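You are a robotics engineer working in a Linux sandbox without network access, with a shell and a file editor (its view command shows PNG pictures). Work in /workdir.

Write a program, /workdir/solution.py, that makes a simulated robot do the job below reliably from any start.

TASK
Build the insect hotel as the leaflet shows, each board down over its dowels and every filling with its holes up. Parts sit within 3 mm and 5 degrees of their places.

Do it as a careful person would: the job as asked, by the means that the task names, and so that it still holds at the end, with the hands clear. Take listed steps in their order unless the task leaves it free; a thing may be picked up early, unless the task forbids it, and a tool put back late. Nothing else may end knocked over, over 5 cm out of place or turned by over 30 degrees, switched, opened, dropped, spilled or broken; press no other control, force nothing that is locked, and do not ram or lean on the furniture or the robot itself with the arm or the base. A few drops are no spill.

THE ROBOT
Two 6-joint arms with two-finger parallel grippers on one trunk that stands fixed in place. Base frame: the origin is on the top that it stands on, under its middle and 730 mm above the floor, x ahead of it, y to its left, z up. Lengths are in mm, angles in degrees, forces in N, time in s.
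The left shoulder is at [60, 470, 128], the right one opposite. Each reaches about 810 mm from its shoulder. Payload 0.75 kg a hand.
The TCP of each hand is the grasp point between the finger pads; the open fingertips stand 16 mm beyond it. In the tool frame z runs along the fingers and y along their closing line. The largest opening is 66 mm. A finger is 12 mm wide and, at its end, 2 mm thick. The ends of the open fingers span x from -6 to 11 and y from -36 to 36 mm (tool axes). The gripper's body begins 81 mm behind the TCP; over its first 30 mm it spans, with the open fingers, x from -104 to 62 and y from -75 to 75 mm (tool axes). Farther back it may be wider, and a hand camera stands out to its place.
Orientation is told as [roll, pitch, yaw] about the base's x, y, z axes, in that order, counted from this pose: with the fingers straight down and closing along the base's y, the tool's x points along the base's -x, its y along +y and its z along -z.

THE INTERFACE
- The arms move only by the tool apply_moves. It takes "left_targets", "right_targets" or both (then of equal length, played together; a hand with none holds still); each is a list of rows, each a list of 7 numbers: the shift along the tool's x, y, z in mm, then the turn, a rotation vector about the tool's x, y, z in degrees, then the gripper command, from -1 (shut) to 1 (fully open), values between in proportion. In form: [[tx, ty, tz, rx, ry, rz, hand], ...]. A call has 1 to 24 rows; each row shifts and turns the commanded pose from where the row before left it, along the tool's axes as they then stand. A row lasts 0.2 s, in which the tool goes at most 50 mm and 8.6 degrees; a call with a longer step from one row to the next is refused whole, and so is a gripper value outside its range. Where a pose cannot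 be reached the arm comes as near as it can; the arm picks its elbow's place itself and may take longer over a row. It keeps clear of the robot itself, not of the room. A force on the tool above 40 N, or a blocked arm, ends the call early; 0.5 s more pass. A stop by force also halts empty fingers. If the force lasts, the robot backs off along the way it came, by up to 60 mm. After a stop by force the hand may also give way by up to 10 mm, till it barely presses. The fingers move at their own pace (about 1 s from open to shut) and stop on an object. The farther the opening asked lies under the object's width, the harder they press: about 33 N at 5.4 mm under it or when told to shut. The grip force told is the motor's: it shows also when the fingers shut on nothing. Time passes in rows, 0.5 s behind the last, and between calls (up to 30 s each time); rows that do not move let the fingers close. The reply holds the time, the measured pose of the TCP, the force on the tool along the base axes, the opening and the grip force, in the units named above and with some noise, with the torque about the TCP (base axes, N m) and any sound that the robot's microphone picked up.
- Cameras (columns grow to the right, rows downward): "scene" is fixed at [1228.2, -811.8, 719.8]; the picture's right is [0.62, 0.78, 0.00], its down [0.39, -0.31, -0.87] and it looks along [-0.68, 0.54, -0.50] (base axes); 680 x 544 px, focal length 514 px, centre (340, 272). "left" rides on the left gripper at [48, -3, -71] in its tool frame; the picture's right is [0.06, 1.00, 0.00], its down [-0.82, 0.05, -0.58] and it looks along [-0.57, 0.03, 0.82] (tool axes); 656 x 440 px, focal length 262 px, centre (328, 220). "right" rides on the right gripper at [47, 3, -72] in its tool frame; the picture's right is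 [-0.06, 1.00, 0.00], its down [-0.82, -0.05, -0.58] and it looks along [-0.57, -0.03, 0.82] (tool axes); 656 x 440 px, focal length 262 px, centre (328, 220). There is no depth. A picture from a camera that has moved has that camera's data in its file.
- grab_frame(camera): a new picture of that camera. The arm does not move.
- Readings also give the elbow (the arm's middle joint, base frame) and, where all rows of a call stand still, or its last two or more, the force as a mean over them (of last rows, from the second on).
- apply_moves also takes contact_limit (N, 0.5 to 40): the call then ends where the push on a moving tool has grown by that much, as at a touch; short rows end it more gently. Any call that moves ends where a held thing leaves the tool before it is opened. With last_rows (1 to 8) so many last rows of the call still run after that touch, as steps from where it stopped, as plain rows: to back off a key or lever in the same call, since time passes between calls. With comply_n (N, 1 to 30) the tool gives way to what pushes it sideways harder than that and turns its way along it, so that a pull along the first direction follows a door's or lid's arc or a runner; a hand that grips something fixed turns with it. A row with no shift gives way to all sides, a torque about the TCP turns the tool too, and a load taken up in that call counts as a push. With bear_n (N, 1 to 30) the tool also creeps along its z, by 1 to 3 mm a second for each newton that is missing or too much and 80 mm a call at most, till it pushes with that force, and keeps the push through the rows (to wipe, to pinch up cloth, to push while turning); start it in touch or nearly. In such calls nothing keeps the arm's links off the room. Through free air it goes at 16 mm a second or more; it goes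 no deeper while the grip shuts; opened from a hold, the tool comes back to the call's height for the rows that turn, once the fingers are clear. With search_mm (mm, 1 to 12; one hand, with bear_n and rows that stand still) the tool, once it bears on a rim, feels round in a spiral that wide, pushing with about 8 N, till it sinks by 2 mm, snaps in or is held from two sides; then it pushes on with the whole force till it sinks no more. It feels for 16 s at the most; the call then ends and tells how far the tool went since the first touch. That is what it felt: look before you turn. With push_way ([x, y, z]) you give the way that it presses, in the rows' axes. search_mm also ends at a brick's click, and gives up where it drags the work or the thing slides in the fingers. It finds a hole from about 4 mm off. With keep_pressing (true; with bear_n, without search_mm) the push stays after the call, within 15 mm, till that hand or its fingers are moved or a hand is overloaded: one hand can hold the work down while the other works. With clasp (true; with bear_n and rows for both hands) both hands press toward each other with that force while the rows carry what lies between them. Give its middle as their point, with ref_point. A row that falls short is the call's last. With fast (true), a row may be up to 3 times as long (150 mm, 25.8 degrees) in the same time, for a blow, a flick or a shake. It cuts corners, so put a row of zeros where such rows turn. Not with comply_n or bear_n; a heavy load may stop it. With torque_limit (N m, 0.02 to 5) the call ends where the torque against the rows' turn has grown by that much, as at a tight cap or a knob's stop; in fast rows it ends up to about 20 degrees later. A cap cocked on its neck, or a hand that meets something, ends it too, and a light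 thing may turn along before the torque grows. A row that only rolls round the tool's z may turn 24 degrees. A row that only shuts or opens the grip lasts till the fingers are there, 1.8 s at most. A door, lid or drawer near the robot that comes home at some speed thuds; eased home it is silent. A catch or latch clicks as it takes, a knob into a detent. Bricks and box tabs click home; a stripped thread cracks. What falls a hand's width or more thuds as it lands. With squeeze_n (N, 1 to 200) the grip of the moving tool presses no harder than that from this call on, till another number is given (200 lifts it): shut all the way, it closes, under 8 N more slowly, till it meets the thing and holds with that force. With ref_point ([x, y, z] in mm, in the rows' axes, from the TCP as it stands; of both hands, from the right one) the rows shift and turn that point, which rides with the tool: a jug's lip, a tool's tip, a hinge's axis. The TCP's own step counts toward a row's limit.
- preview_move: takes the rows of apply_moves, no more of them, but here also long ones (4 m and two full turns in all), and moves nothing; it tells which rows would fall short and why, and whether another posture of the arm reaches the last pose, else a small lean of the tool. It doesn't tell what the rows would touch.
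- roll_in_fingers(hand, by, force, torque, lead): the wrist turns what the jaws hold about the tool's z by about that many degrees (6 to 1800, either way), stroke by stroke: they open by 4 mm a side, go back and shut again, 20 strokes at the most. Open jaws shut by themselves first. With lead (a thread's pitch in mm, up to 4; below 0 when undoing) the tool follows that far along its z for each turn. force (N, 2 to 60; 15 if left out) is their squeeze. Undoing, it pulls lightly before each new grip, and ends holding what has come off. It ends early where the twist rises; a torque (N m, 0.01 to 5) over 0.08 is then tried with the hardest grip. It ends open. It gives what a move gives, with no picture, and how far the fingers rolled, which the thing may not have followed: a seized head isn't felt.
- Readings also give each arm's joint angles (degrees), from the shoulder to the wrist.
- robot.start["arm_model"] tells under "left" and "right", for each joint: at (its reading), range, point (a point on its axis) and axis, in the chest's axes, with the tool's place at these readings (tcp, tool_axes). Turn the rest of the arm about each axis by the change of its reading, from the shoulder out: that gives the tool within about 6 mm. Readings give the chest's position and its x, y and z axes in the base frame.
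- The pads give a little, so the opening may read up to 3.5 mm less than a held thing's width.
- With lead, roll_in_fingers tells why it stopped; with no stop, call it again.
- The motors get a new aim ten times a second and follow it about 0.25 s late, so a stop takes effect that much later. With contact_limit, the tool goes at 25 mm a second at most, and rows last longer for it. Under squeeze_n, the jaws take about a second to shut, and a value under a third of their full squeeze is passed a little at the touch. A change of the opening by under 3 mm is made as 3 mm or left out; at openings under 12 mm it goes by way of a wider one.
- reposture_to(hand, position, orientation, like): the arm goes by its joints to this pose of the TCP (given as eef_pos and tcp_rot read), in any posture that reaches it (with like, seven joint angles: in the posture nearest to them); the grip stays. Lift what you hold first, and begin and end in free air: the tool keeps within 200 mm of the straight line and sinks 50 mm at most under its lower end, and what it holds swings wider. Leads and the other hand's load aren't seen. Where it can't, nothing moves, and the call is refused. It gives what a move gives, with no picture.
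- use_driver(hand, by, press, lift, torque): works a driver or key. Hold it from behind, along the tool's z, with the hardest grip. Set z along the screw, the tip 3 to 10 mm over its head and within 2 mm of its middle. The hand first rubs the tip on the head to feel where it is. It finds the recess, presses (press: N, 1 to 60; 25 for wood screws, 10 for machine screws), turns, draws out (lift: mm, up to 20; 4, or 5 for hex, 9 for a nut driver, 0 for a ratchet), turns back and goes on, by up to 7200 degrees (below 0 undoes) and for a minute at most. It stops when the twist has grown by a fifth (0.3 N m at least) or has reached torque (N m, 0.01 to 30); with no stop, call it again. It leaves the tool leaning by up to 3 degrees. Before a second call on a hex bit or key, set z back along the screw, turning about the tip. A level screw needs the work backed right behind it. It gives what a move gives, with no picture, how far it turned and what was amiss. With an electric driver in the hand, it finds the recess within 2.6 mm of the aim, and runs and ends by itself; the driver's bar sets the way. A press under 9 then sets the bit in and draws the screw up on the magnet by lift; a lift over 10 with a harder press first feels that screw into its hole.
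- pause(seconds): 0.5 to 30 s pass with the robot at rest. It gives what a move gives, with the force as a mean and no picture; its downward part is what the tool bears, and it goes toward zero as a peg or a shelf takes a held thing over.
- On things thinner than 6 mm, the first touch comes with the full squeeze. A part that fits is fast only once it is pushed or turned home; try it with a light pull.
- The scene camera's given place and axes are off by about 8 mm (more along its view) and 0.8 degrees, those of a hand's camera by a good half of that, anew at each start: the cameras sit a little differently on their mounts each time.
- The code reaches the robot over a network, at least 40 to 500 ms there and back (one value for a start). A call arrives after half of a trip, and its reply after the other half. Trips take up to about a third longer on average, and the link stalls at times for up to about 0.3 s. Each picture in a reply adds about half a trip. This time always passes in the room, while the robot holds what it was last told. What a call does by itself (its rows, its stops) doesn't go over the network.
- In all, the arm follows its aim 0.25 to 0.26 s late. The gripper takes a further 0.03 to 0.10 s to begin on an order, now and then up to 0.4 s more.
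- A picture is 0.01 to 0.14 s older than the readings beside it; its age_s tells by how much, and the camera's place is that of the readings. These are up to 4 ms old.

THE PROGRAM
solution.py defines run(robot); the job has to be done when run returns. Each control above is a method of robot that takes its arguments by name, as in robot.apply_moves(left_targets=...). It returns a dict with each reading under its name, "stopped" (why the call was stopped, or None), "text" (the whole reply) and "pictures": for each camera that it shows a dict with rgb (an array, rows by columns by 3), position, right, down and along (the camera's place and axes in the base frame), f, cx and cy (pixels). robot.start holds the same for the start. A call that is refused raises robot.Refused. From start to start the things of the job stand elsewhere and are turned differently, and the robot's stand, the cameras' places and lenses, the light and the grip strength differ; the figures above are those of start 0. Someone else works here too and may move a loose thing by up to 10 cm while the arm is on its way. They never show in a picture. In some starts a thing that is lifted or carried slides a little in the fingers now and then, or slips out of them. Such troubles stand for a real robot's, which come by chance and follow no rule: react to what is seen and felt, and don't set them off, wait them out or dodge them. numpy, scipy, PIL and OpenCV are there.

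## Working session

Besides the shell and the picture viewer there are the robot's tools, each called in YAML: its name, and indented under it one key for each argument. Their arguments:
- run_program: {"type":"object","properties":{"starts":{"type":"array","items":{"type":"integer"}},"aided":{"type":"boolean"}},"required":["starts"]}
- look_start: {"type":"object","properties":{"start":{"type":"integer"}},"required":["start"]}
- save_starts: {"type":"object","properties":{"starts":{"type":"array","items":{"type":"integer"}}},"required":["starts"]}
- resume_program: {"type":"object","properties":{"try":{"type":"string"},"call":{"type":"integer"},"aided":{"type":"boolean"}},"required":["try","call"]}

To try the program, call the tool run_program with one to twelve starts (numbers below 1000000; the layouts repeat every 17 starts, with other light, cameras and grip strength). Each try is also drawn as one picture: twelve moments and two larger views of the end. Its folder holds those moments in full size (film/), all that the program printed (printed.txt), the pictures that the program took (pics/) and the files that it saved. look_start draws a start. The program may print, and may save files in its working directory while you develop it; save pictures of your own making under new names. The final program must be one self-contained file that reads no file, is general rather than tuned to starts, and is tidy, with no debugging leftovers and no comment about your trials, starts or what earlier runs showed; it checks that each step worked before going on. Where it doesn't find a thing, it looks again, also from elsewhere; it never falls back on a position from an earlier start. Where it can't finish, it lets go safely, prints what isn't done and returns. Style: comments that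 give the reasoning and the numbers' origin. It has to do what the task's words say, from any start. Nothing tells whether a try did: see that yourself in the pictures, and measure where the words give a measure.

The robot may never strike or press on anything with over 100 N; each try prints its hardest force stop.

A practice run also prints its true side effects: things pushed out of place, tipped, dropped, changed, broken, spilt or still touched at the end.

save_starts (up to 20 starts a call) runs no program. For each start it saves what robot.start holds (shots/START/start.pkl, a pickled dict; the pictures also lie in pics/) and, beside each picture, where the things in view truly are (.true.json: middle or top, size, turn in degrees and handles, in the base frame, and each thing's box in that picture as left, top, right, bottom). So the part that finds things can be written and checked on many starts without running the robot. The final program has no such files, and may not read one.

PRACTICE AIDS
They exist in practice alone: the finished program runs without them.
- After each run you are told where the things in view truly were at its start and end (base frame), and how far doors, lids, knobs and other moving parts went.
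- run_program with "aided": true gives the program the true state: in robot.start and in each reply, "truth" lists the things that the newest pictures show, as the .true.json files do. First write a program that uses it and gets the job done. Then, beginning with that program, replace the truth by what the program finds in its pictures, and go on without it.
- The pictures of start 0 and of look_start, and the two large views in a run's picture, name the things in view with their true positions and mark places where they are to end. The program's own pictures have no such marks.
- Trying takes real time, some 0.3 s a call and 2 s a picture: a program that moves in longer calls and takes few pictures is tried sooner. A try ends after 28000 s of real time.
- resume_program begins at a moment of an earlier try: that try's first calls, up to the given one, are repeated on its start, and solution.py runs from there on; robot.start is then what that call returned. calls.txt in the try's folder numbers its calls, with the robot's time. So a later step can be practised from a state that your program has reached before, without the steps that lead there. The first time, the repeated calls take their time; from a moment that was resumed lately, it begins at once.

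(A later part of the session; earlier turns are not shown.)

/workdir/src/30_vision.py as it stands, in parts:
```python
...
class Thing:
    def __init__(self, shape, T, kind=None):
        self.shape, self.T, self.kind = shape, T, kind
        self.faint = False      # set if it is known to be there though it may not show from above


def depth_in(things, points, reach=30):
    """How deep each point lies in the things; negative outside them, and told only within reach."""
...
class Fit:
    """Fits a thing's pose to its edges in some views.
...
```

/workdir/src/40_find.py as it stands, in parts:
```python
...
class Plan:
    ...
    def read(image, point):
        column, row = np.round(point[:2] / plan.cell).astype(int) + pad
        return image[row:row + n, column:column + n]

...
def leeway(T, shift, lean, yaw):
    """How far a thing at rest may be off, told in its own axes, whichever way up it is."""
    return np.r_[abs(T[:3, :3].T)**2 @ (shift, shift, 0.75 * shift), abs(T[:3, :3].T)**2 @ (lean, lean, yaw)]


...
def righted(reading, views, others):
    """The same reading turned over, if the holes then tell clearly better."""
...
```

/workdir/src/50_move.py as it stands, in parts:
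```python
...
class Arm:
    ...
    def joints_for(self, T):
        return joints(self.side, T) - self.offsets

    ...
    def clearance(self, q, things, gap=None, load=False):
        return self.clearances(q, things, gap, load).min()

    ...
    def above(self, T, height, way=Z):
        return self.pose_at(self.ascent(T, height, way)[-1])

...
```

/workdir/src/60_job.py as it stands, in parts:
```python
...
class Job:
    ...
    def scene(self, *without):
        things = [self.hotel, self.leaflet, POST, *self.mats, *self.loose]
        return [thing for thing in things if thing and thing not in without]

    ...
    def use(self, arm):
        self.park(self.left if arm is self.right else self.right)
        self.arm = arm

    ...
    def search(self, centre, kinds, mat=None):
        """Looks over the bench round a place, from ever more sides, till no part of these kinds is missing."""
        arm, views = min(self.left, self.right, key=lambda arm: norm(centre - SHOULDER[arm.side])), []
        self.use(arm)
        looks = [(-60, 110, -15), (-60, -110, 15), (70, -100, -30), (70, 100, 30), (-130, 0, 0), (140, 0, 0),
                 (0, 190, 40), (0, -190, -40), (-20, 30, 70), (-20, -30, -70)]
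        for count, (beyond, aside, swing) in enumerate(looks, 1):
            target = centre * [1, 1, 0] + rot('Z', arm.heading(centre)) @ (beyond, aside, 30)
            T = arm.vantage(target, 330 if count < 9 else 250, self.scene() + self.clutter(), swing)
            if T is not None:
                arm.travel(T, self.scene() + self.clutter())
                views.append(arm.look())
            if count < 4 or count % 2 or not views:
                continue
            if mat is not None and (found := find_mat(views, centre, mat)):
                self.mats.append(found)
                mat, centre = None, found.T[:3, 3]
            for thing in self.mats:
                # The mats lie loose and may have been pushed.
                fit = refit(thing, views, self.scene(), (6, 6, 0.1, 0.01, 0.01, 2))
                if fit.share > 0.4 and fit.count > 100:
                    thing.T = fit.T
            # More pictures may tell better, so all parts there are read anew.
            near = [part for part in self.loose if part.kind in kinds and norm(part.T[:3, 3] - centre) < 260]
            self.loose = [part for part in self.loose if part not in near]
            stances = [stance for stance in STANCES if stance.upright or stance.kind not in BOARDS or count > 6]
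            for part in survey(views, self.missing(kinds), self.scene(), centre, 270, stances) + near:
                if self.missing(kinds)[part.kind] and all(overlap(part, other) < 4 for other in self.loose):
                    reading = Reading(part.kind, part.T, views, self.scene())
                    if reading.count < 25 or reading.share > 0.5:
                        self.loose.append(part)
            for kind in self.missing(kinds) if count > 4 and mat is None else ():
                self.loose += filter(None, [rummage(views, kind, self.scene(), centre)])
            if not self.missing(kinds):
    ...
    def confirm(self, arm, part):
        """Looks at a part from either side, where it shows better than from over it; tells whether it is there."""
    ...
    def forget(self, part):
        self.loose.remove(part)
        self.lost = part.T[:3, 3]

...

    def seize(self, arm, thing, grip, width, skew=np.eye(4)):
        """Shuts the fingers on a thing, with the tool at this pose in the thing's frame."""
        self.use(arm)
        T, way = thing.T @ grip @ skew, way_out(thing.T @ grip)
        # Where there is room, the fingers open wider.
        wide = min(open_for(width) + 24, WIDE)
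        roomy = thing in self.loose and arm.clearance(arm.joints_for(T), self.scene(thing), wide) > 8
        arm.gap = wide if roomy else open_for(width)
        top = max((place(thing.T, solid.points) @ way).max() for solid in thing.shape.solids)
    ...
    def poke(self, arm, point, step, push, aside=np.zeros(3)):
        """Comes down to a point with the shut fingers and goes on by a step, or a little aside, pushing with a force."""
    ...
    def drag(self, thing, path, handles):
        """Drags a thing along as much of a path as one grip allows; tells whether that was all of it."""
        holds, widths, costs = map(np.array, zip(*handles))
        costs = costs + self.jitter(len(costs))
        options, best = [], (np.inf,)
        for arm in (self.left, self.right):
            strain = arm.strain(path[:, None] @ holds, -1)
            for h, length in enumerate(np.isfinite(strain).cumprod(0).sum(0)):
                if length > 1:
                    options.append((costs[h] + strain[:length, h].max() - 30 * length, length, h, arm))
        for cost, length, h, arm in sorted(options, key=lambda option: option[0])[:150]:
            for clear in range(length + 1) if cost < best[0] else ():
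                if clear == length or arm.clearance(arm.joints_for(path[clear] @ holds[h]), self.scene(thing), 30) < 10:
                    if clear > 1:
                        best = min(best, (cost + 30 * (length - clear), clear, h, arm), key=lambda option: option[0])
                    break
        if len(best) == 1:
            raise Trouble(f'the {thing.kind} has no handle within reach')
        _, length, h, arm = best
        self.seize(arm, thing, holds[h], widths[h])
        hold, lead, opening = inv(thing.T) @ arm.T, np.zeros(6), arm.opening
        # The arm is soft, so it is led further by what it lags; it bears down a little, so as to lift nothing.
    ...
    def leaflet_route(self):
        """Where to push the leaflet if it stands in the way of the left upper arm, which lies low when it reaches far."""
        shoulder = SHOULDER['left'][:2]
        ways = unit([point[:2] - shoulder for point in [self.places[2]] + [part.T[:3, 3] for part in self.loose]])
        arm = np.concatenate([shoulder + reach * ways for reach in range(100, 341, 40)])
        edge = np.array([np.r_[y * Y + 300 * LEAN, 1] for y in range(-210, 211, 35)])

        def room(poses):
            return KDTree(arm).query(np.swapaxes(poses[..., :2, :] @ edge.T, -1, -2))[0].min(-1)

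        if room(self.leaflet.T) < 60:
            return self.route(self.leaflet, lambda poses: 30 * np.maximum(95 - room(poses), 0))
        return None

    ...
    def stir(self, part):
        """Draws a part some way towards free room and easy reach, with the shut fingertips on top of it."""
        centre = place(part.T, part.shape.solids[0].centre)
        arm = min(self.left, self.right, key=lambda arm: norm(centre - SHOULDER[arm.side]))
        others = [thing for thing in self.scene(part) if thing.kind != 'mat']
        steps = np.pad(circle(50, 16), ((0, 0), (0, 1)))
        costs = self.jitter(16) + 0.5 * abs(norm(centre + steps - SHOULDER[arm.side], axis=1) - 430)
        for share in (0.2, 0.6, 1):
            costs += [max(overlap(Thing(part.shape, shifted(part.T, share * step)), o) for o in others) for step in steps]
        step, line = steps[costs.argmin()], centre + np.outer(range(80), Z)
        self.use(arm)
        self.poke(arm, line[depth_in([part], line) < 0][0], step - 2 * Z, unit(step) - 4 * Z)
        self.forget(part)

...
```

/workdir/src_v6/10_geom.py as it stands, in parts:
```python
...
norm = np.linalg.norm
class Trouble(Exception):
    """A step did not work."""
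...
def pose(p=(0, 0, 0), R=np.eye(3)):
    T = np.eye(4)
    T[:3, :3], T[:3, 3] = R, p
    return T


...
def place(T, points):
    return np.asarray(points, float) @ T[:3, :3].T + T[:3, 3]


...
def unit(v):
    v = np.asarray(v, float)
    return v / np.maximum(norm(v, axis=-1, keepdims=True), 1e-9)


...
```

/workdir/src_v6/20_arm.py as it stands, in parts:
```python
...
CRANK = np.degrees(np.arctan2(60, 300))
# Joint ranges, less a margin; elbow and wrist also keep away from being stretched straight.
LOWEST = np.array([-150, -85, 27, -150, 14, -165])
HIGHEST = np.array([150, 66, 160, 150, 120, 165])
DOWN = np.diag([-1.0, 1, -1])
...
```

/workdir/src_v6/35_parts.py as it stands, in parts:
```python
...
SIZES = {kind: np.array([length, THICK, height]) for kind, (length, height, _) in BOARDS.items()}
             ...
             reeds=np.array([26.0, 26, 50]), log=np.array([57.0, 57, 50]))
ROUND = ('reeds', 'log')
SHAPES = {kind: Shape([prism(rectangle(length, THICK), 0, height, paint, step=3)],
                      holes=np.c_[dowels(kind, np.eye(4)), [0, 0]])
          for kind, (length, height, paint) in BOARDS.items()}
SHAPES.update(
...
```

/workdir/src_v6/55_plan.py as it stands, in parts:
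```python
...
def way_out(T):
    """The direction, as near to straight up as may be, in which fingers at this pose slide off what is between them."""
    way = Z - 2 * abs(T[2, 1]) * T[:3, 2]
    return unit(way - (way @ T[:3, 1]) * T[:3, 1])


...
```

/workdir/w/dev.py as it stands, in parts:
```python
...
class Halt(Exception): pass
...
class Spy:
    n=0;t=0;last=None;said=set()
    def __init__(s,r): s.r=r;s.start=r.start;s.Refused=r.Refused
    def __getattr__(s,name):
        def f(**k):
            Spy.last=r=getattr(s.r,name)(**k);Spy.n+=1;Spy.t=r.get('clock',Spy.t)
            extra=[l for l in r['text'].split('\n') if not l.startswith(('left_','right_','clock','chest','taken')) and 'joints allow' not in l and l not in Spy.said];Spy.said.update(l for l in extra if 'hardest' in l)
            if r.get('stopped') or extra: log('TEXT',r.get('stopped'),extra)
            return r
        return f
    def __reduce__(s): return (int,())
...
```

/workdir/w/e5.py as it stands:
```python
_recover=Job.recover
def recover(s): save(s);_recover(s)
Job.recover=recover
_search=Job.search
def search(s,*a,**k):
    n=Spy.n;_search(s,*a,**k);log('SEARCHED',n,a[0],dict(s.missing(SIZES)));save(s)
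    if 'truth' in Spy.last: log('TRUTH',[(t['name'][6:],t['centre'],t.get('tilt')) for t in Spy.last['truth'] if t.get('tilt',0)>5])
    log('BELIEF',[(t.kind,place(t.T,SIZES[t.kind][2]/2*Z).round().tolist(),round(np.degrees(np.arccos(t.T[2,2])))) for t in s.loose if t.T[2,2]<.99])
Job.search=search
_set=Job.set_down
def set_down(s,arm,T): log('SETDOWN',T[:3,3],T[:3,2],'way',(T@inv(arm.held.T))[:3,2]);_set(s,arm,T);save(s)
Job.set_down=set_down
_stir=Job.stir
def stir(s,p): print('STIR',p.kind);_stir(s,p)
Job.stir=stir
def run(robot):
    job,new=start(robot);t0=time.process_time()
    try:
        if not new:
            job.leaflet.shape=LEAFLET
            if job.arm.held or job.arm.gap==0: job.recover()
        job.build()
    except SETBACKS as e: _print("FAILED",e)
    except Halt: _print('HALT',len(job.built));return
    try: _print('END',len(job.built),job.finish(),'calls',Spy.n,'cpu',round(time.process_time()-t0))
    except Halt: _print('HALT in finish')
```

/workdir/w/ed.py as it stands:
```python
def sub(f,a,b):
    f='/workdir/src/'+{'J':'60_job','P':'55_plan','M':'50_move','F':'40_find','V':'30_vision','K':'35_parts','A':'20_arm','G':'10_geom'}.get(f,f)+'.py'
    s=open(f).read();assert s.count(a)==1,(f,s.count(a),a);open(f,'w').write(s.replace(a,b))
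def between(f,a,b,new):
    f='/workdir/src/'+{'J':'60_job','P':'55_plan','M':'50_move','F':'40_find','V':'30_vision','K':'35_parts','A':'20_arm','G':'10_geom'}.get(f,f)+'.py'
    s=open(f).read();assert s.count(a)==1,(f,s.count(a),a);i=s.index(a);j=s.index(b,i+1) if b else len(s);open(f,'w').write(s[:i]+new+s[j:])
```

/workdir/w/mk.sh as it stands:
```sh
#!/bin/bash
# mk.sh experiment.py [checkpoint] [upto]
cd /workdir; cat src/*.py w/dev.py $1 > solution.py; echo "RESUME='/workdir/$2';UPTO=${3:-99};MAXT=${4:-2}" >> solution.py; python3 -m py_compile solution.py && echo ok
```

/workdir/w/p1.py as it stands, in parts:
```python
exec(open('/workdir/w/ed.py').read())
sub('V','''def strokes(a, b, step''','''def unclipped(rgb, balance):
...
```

```bash
cd /workdir; cat > /tmp/p.py <<'E'
exec(open('/workdir/w/ed.py').read())
sub('A',"""# Joint ranges, less a margin; elbow and wrist also keep away from being stretched straight.
LOWEST = np.array([-150, -85, 27, -150, 14, -165])
HIGHEST = np.array([150, 66, 160, 150, 120, 165])""","""# Joint ranges, less a margin. Elbow and wrist also keep away from being stretched straight,
# and with the elbow folded by 148 degrees or more the hand may meet the arm's own foot.
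LOWEST = np.array([-150, -85, 27, -150, 14, -165])
HIGHEST = np.array([150, 66, 145, 150, 120, 165])""")
sub('V',"""        self.faint = False      # set if it is known to be there though it may not show from above
""","""        self.faint = False      # set if it is known to be there though it may not show from above
        self.gauged = False     # set if its kind has been put right from near by
""")
sub('K',"""ROUND = ('reeds', 'log')
""","""ROUND = ('reeds', 'log')
# These differ only by 13 mm in length.
TWINS = {'side': 'cross', 'cross': 'side', 'long roof': 'short roof', 'short roof': 'long roof'}
""")
sub('J',"""        thing.T = fit.T
        if thing in self.loose:
            T = righted(""","""        thing.T = fit.T
        if thing.kind in TWINS and neighbours:
            self.gauge(thing, view, fit.worth)
        if thing in self.loose:
            T = righted(""")
sub('J',"""    def seize(self, arm, thing, grip""","""    def gauge(self, board, view, worth):
        \"\"\"Checks that a board's twin, laid against either end of it, does not explain the picture clearly better.\"\"\"
        twin = TWINS[board.kind]
        for end in np.outer((-0.5, 0.5), SIZES[twin] - SIZES[board.kind]):
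            rival = Thing(SHAPES[twin], board.T @ pose(end))
            fit = Fit(rival, [view], self.scene(board), leeway(rival.T, 2, 0.5, 1), (3, 2), doubt=0.4)
            if fit.worth > worth + 4:
                board.shape, board.T, board.kind, board.gauged = rival.shape, fit.T, twin, True
                raise Trouble(f'the {TWINS[twin]} is a {twin}')

    def seize(self, arm, thing, grip""")
sub('J',"""            near = [part for part in self.loose if part.kind in kinds and norm(part.T[:3, 3] - centre) < 260]
""","""            near = [part for part in self.loose if part.kind in kinds and norm(part.T[:3, 3] - centre) < 260]
            near = [part for part in near if not part.gauged]
""")
sub('J',"""        self.use(arm)
        self.poke(arm, line[depth_in([part], line) < 0][0], step - 2 * Z, unit(step) - 4 * Z)
        self.forget(part)""","""        step = steps[costs.argmin()]
        self.use(arm)
        if self.confirm(arm, part):
            line = place(part.T, part.shape.solids[0].centre) + np.outer(range(80), Z)
            self.poke(arm, line[depth_in([part], line) < 0][0], step - 2 * Z, unit(step) - 4 * Z)
        self.forget(part)""")
sub('J',"""        step, line = steps[costs.argmin()], centre + np.outer(range(80), Z)
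""","")
sub('J',"if room(self.leaflet.T) < 60:","if room(self.leaflet.T) < 45:")
sub('J',"""                if clear == length or arm.clearance(arm.joints_for(path[clear] @ holds[h]), self.scene(thing), 30) < 10:
""","""                if clear == length or not roomy(arm, path[clear] @ holds[h]):
""")
sub('J',"""        holds, widths, costs = map(np.array, zip(*handles))
""","""        def roomy(arm, T):
            poses = T, arm.above(T, 45, way_out(T))
            return all(arm.clearance(arm.joints_for(T), self.scene(thing), 43) > 10 for T in poses)

        holds, widths, costs = map(np.array, zip(*handles))
""")
E
python3 /tmp/p.py; cat w/mall.sh; cat w/mock.py | head -70
```

```text
export OMP_NUM_THREADS=1 OPENBLAS_NUM_THREADS=1; cd /workdir; (python3 w/m1.py 0 1 2 3 4 6 7 8 > /tmp/a.txt 2>&1 & python3 w/m1.py 9 10 11 12 13 14 15 16 > /tmp/b.txt 2>&1; wait); cat /tmp/a.txt /tmp/b.txtcat: w/mock.py: No such file or directory
```

```bash
cd /workdir; python3 - <<'E'
s=open('w/dev.py').read()
s=s.replace("""            extra=[l for l""","""            if Spy.t>4200 and not Spy.over: Spy.over=True;raise Halt()
            extra=[l for l""").replace("n=0;t=0;last=None;","n=0;t=0;over=False;last=None;")
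open('w/dev.py','w').write(s)
E
time bash w/mall.sh 2>&1 | cut -c1-250 | tail -40
```

```text
0 16 <Hl 8/8 t20 w32> si45 <Hl 15/15 t25 w12> si20 cr21 cr11/10 di15 di36 ce20 <Hr 11/11 t30 w12> lo26 sh6 bl19 bl20 br25 br20~ br45 re21 re20 re20 re15 lo34
1 12 <Hr 7/7 t15 w32> si20 si20 cr20 cr20/5 di20 di20 ce20 lo21 sh21 <Hr 7/7 t0 w12> bl29 bl20 br34 br39 re29 re26 re43 re20~ re20 lo33
2 11 si21 <Hl 12/12 t5 w12> si5 cr20 cr5 di21 di20 ce10 lo20 sh5 <Ll 31/31 t41 w3> bl21 bl43/-10~ bl20 br21 br36 re20 re30 re35 re44/5 lo25 <Ll 31/31 t41 w3>
3 13 <Hr 7/7 t5 w32> si20 si20 cr30 cr10/5 di20 di21 ce20 lo20 sh20 <Hr 8/8 t0 w12> bl39 bl20 br35 br35 re30 re25 re41~ re25 re16~ re20 lo29
4 13 si20 <Hl 11/13 t5 w12> <Hl 4/4 t20 w12> si5 cr16 cr1 di21 di21 ce6 lo21 sh5 <Ll 23/23 t52 w3> bl25 bl44 br21 br45/5 re20 re20 re20 re46 lo41 <Ll 24/24 t52 w3>
6 29 si25 <Hr 9/14 t15 w12> <Hr 6/6 t45 w12> si30 cr20 cr25/15 di20 di30/5 ce20 lo20 <Hr 11/11 t35 w12> sh21/10 <Hr 17/17 t30 w12> bl35 bl47/-15~ bl20 br45 br35 re27 re30 re49~ re20 (none) <Hr 13/13 t30 w12> lo31
7 11 si20 <Hr 7/7 t45 w12> si34/-15 cr15 cr0 di21 di21 ce5 lo6 sh1 <Ll 35/35 t41 w3> bl26 bl37 br21 br21 re20 re20 re20 re30 lo35 <Ll 35/35 t41 w3>
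8 10 si21 si25/-15 cr15 cr1 di21 di21 ce1 lo6 <Hr 4/4 t0 w12> sh10/-10 <Ll 27/27 t41 w3> <Hr 7/7 t5 w12> bl26 bl20 br20 br41~ br20 re25 re24 re19 re21~ re20 lo20 <Ll 28/28 t41 w3>
9 14 <Hl 7/7 t40 w32> si20 si35 cr35 cr15/21 di31 di31/5 ce21 lo11 sh20/10 <Hr 8/8 t20 w12> bl40 bl20 br34 br22 re25 re25 re19 re20/5~ re20 lo19
10 14 <Hr 9/9 t35 w32> si6 <Hr 3/10 t5 w12> <Hl 8/8 t40 w28> si35 cr21 cr15/21~ cr25 di20 di26/5 <Hr 10/13 t35 w12> ce21 lo20 <Hr 4/4 t45 w12> sh25/10 <Hr 8/8 t35 w12> bl45 bl25 br40 br51 re29 re30 re24 re43 lo34
11 13 <Hr 14/14 t5 w32> si10 si41 cr20 cr4 di21 di20 ce11 lo6 <Hl 7/7 t0 w12> sh25/-15 <Ll 29/29 t41 w3> bl21 bl31 br35 br41 re20 re21 re20 re50/-5~ re20 lo20 <Ll 29/29 t41 w3>
12 12 si20 <Hr 5/15 t45 w12> <Hr 11/11 t30 w32> si30 cr20 cr20/15 di20 di35 ce20 lo20 <Hr 13/13 t45 w12> sh30/5 <Lr 3/3 t52 w3> <Hr 9/9 t45 w12> bl39 bl20 br35 br45/5 re25 re23 re46 re18~ re20 lo29 <Lr 3/3 t52 w3>
13 12 <Hr 5/5 t10 w32> si20 si20/-5 cr15 cr2/10 di21 di20 ce0 lo5 sh25/-15 <Ll 31/31 t41 w3> bl26 bl30 br20 br45 re25 re24 re45 re41~ re20 lo20 <Ll 32/32 t41 w3>
14 23 <Hr 18/18 t50 w46> si20 si31 cr20 cr10/10 di20 di20 ce21 lo16 <Hr 11/11 t45 w12> sh30 <Hr 6/6 t20 w12> bl29 bl20 br39 br20/5 re26 re25 re20 re19 lo19
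15 15 <Hr 16/16 t30 w56> si19 si20 cr20 cr15/5 di20 di20 ce20 lo15 <Hr 11/11 t35 w12> sh30 <Hr 6/6 t35 w12> bl40 bl19 br17 br45 re23 re26 re19 re20~ re20 lo19
16 11 si20 si35 cr35 cr20 di30 di21 ce20 lo15 sh20 <Hr 5/5 t10 w12> bl45 bl31/-5 br34 br33 re30 re24 re46/-21 re2~ re45 lo25
real	2m1.146s
user	3m49.275s
sys	0m3.618s
```

```bash
cd /workdir; bash w/mk.sh w/e5.py none 99 14
```

```text
ok
```

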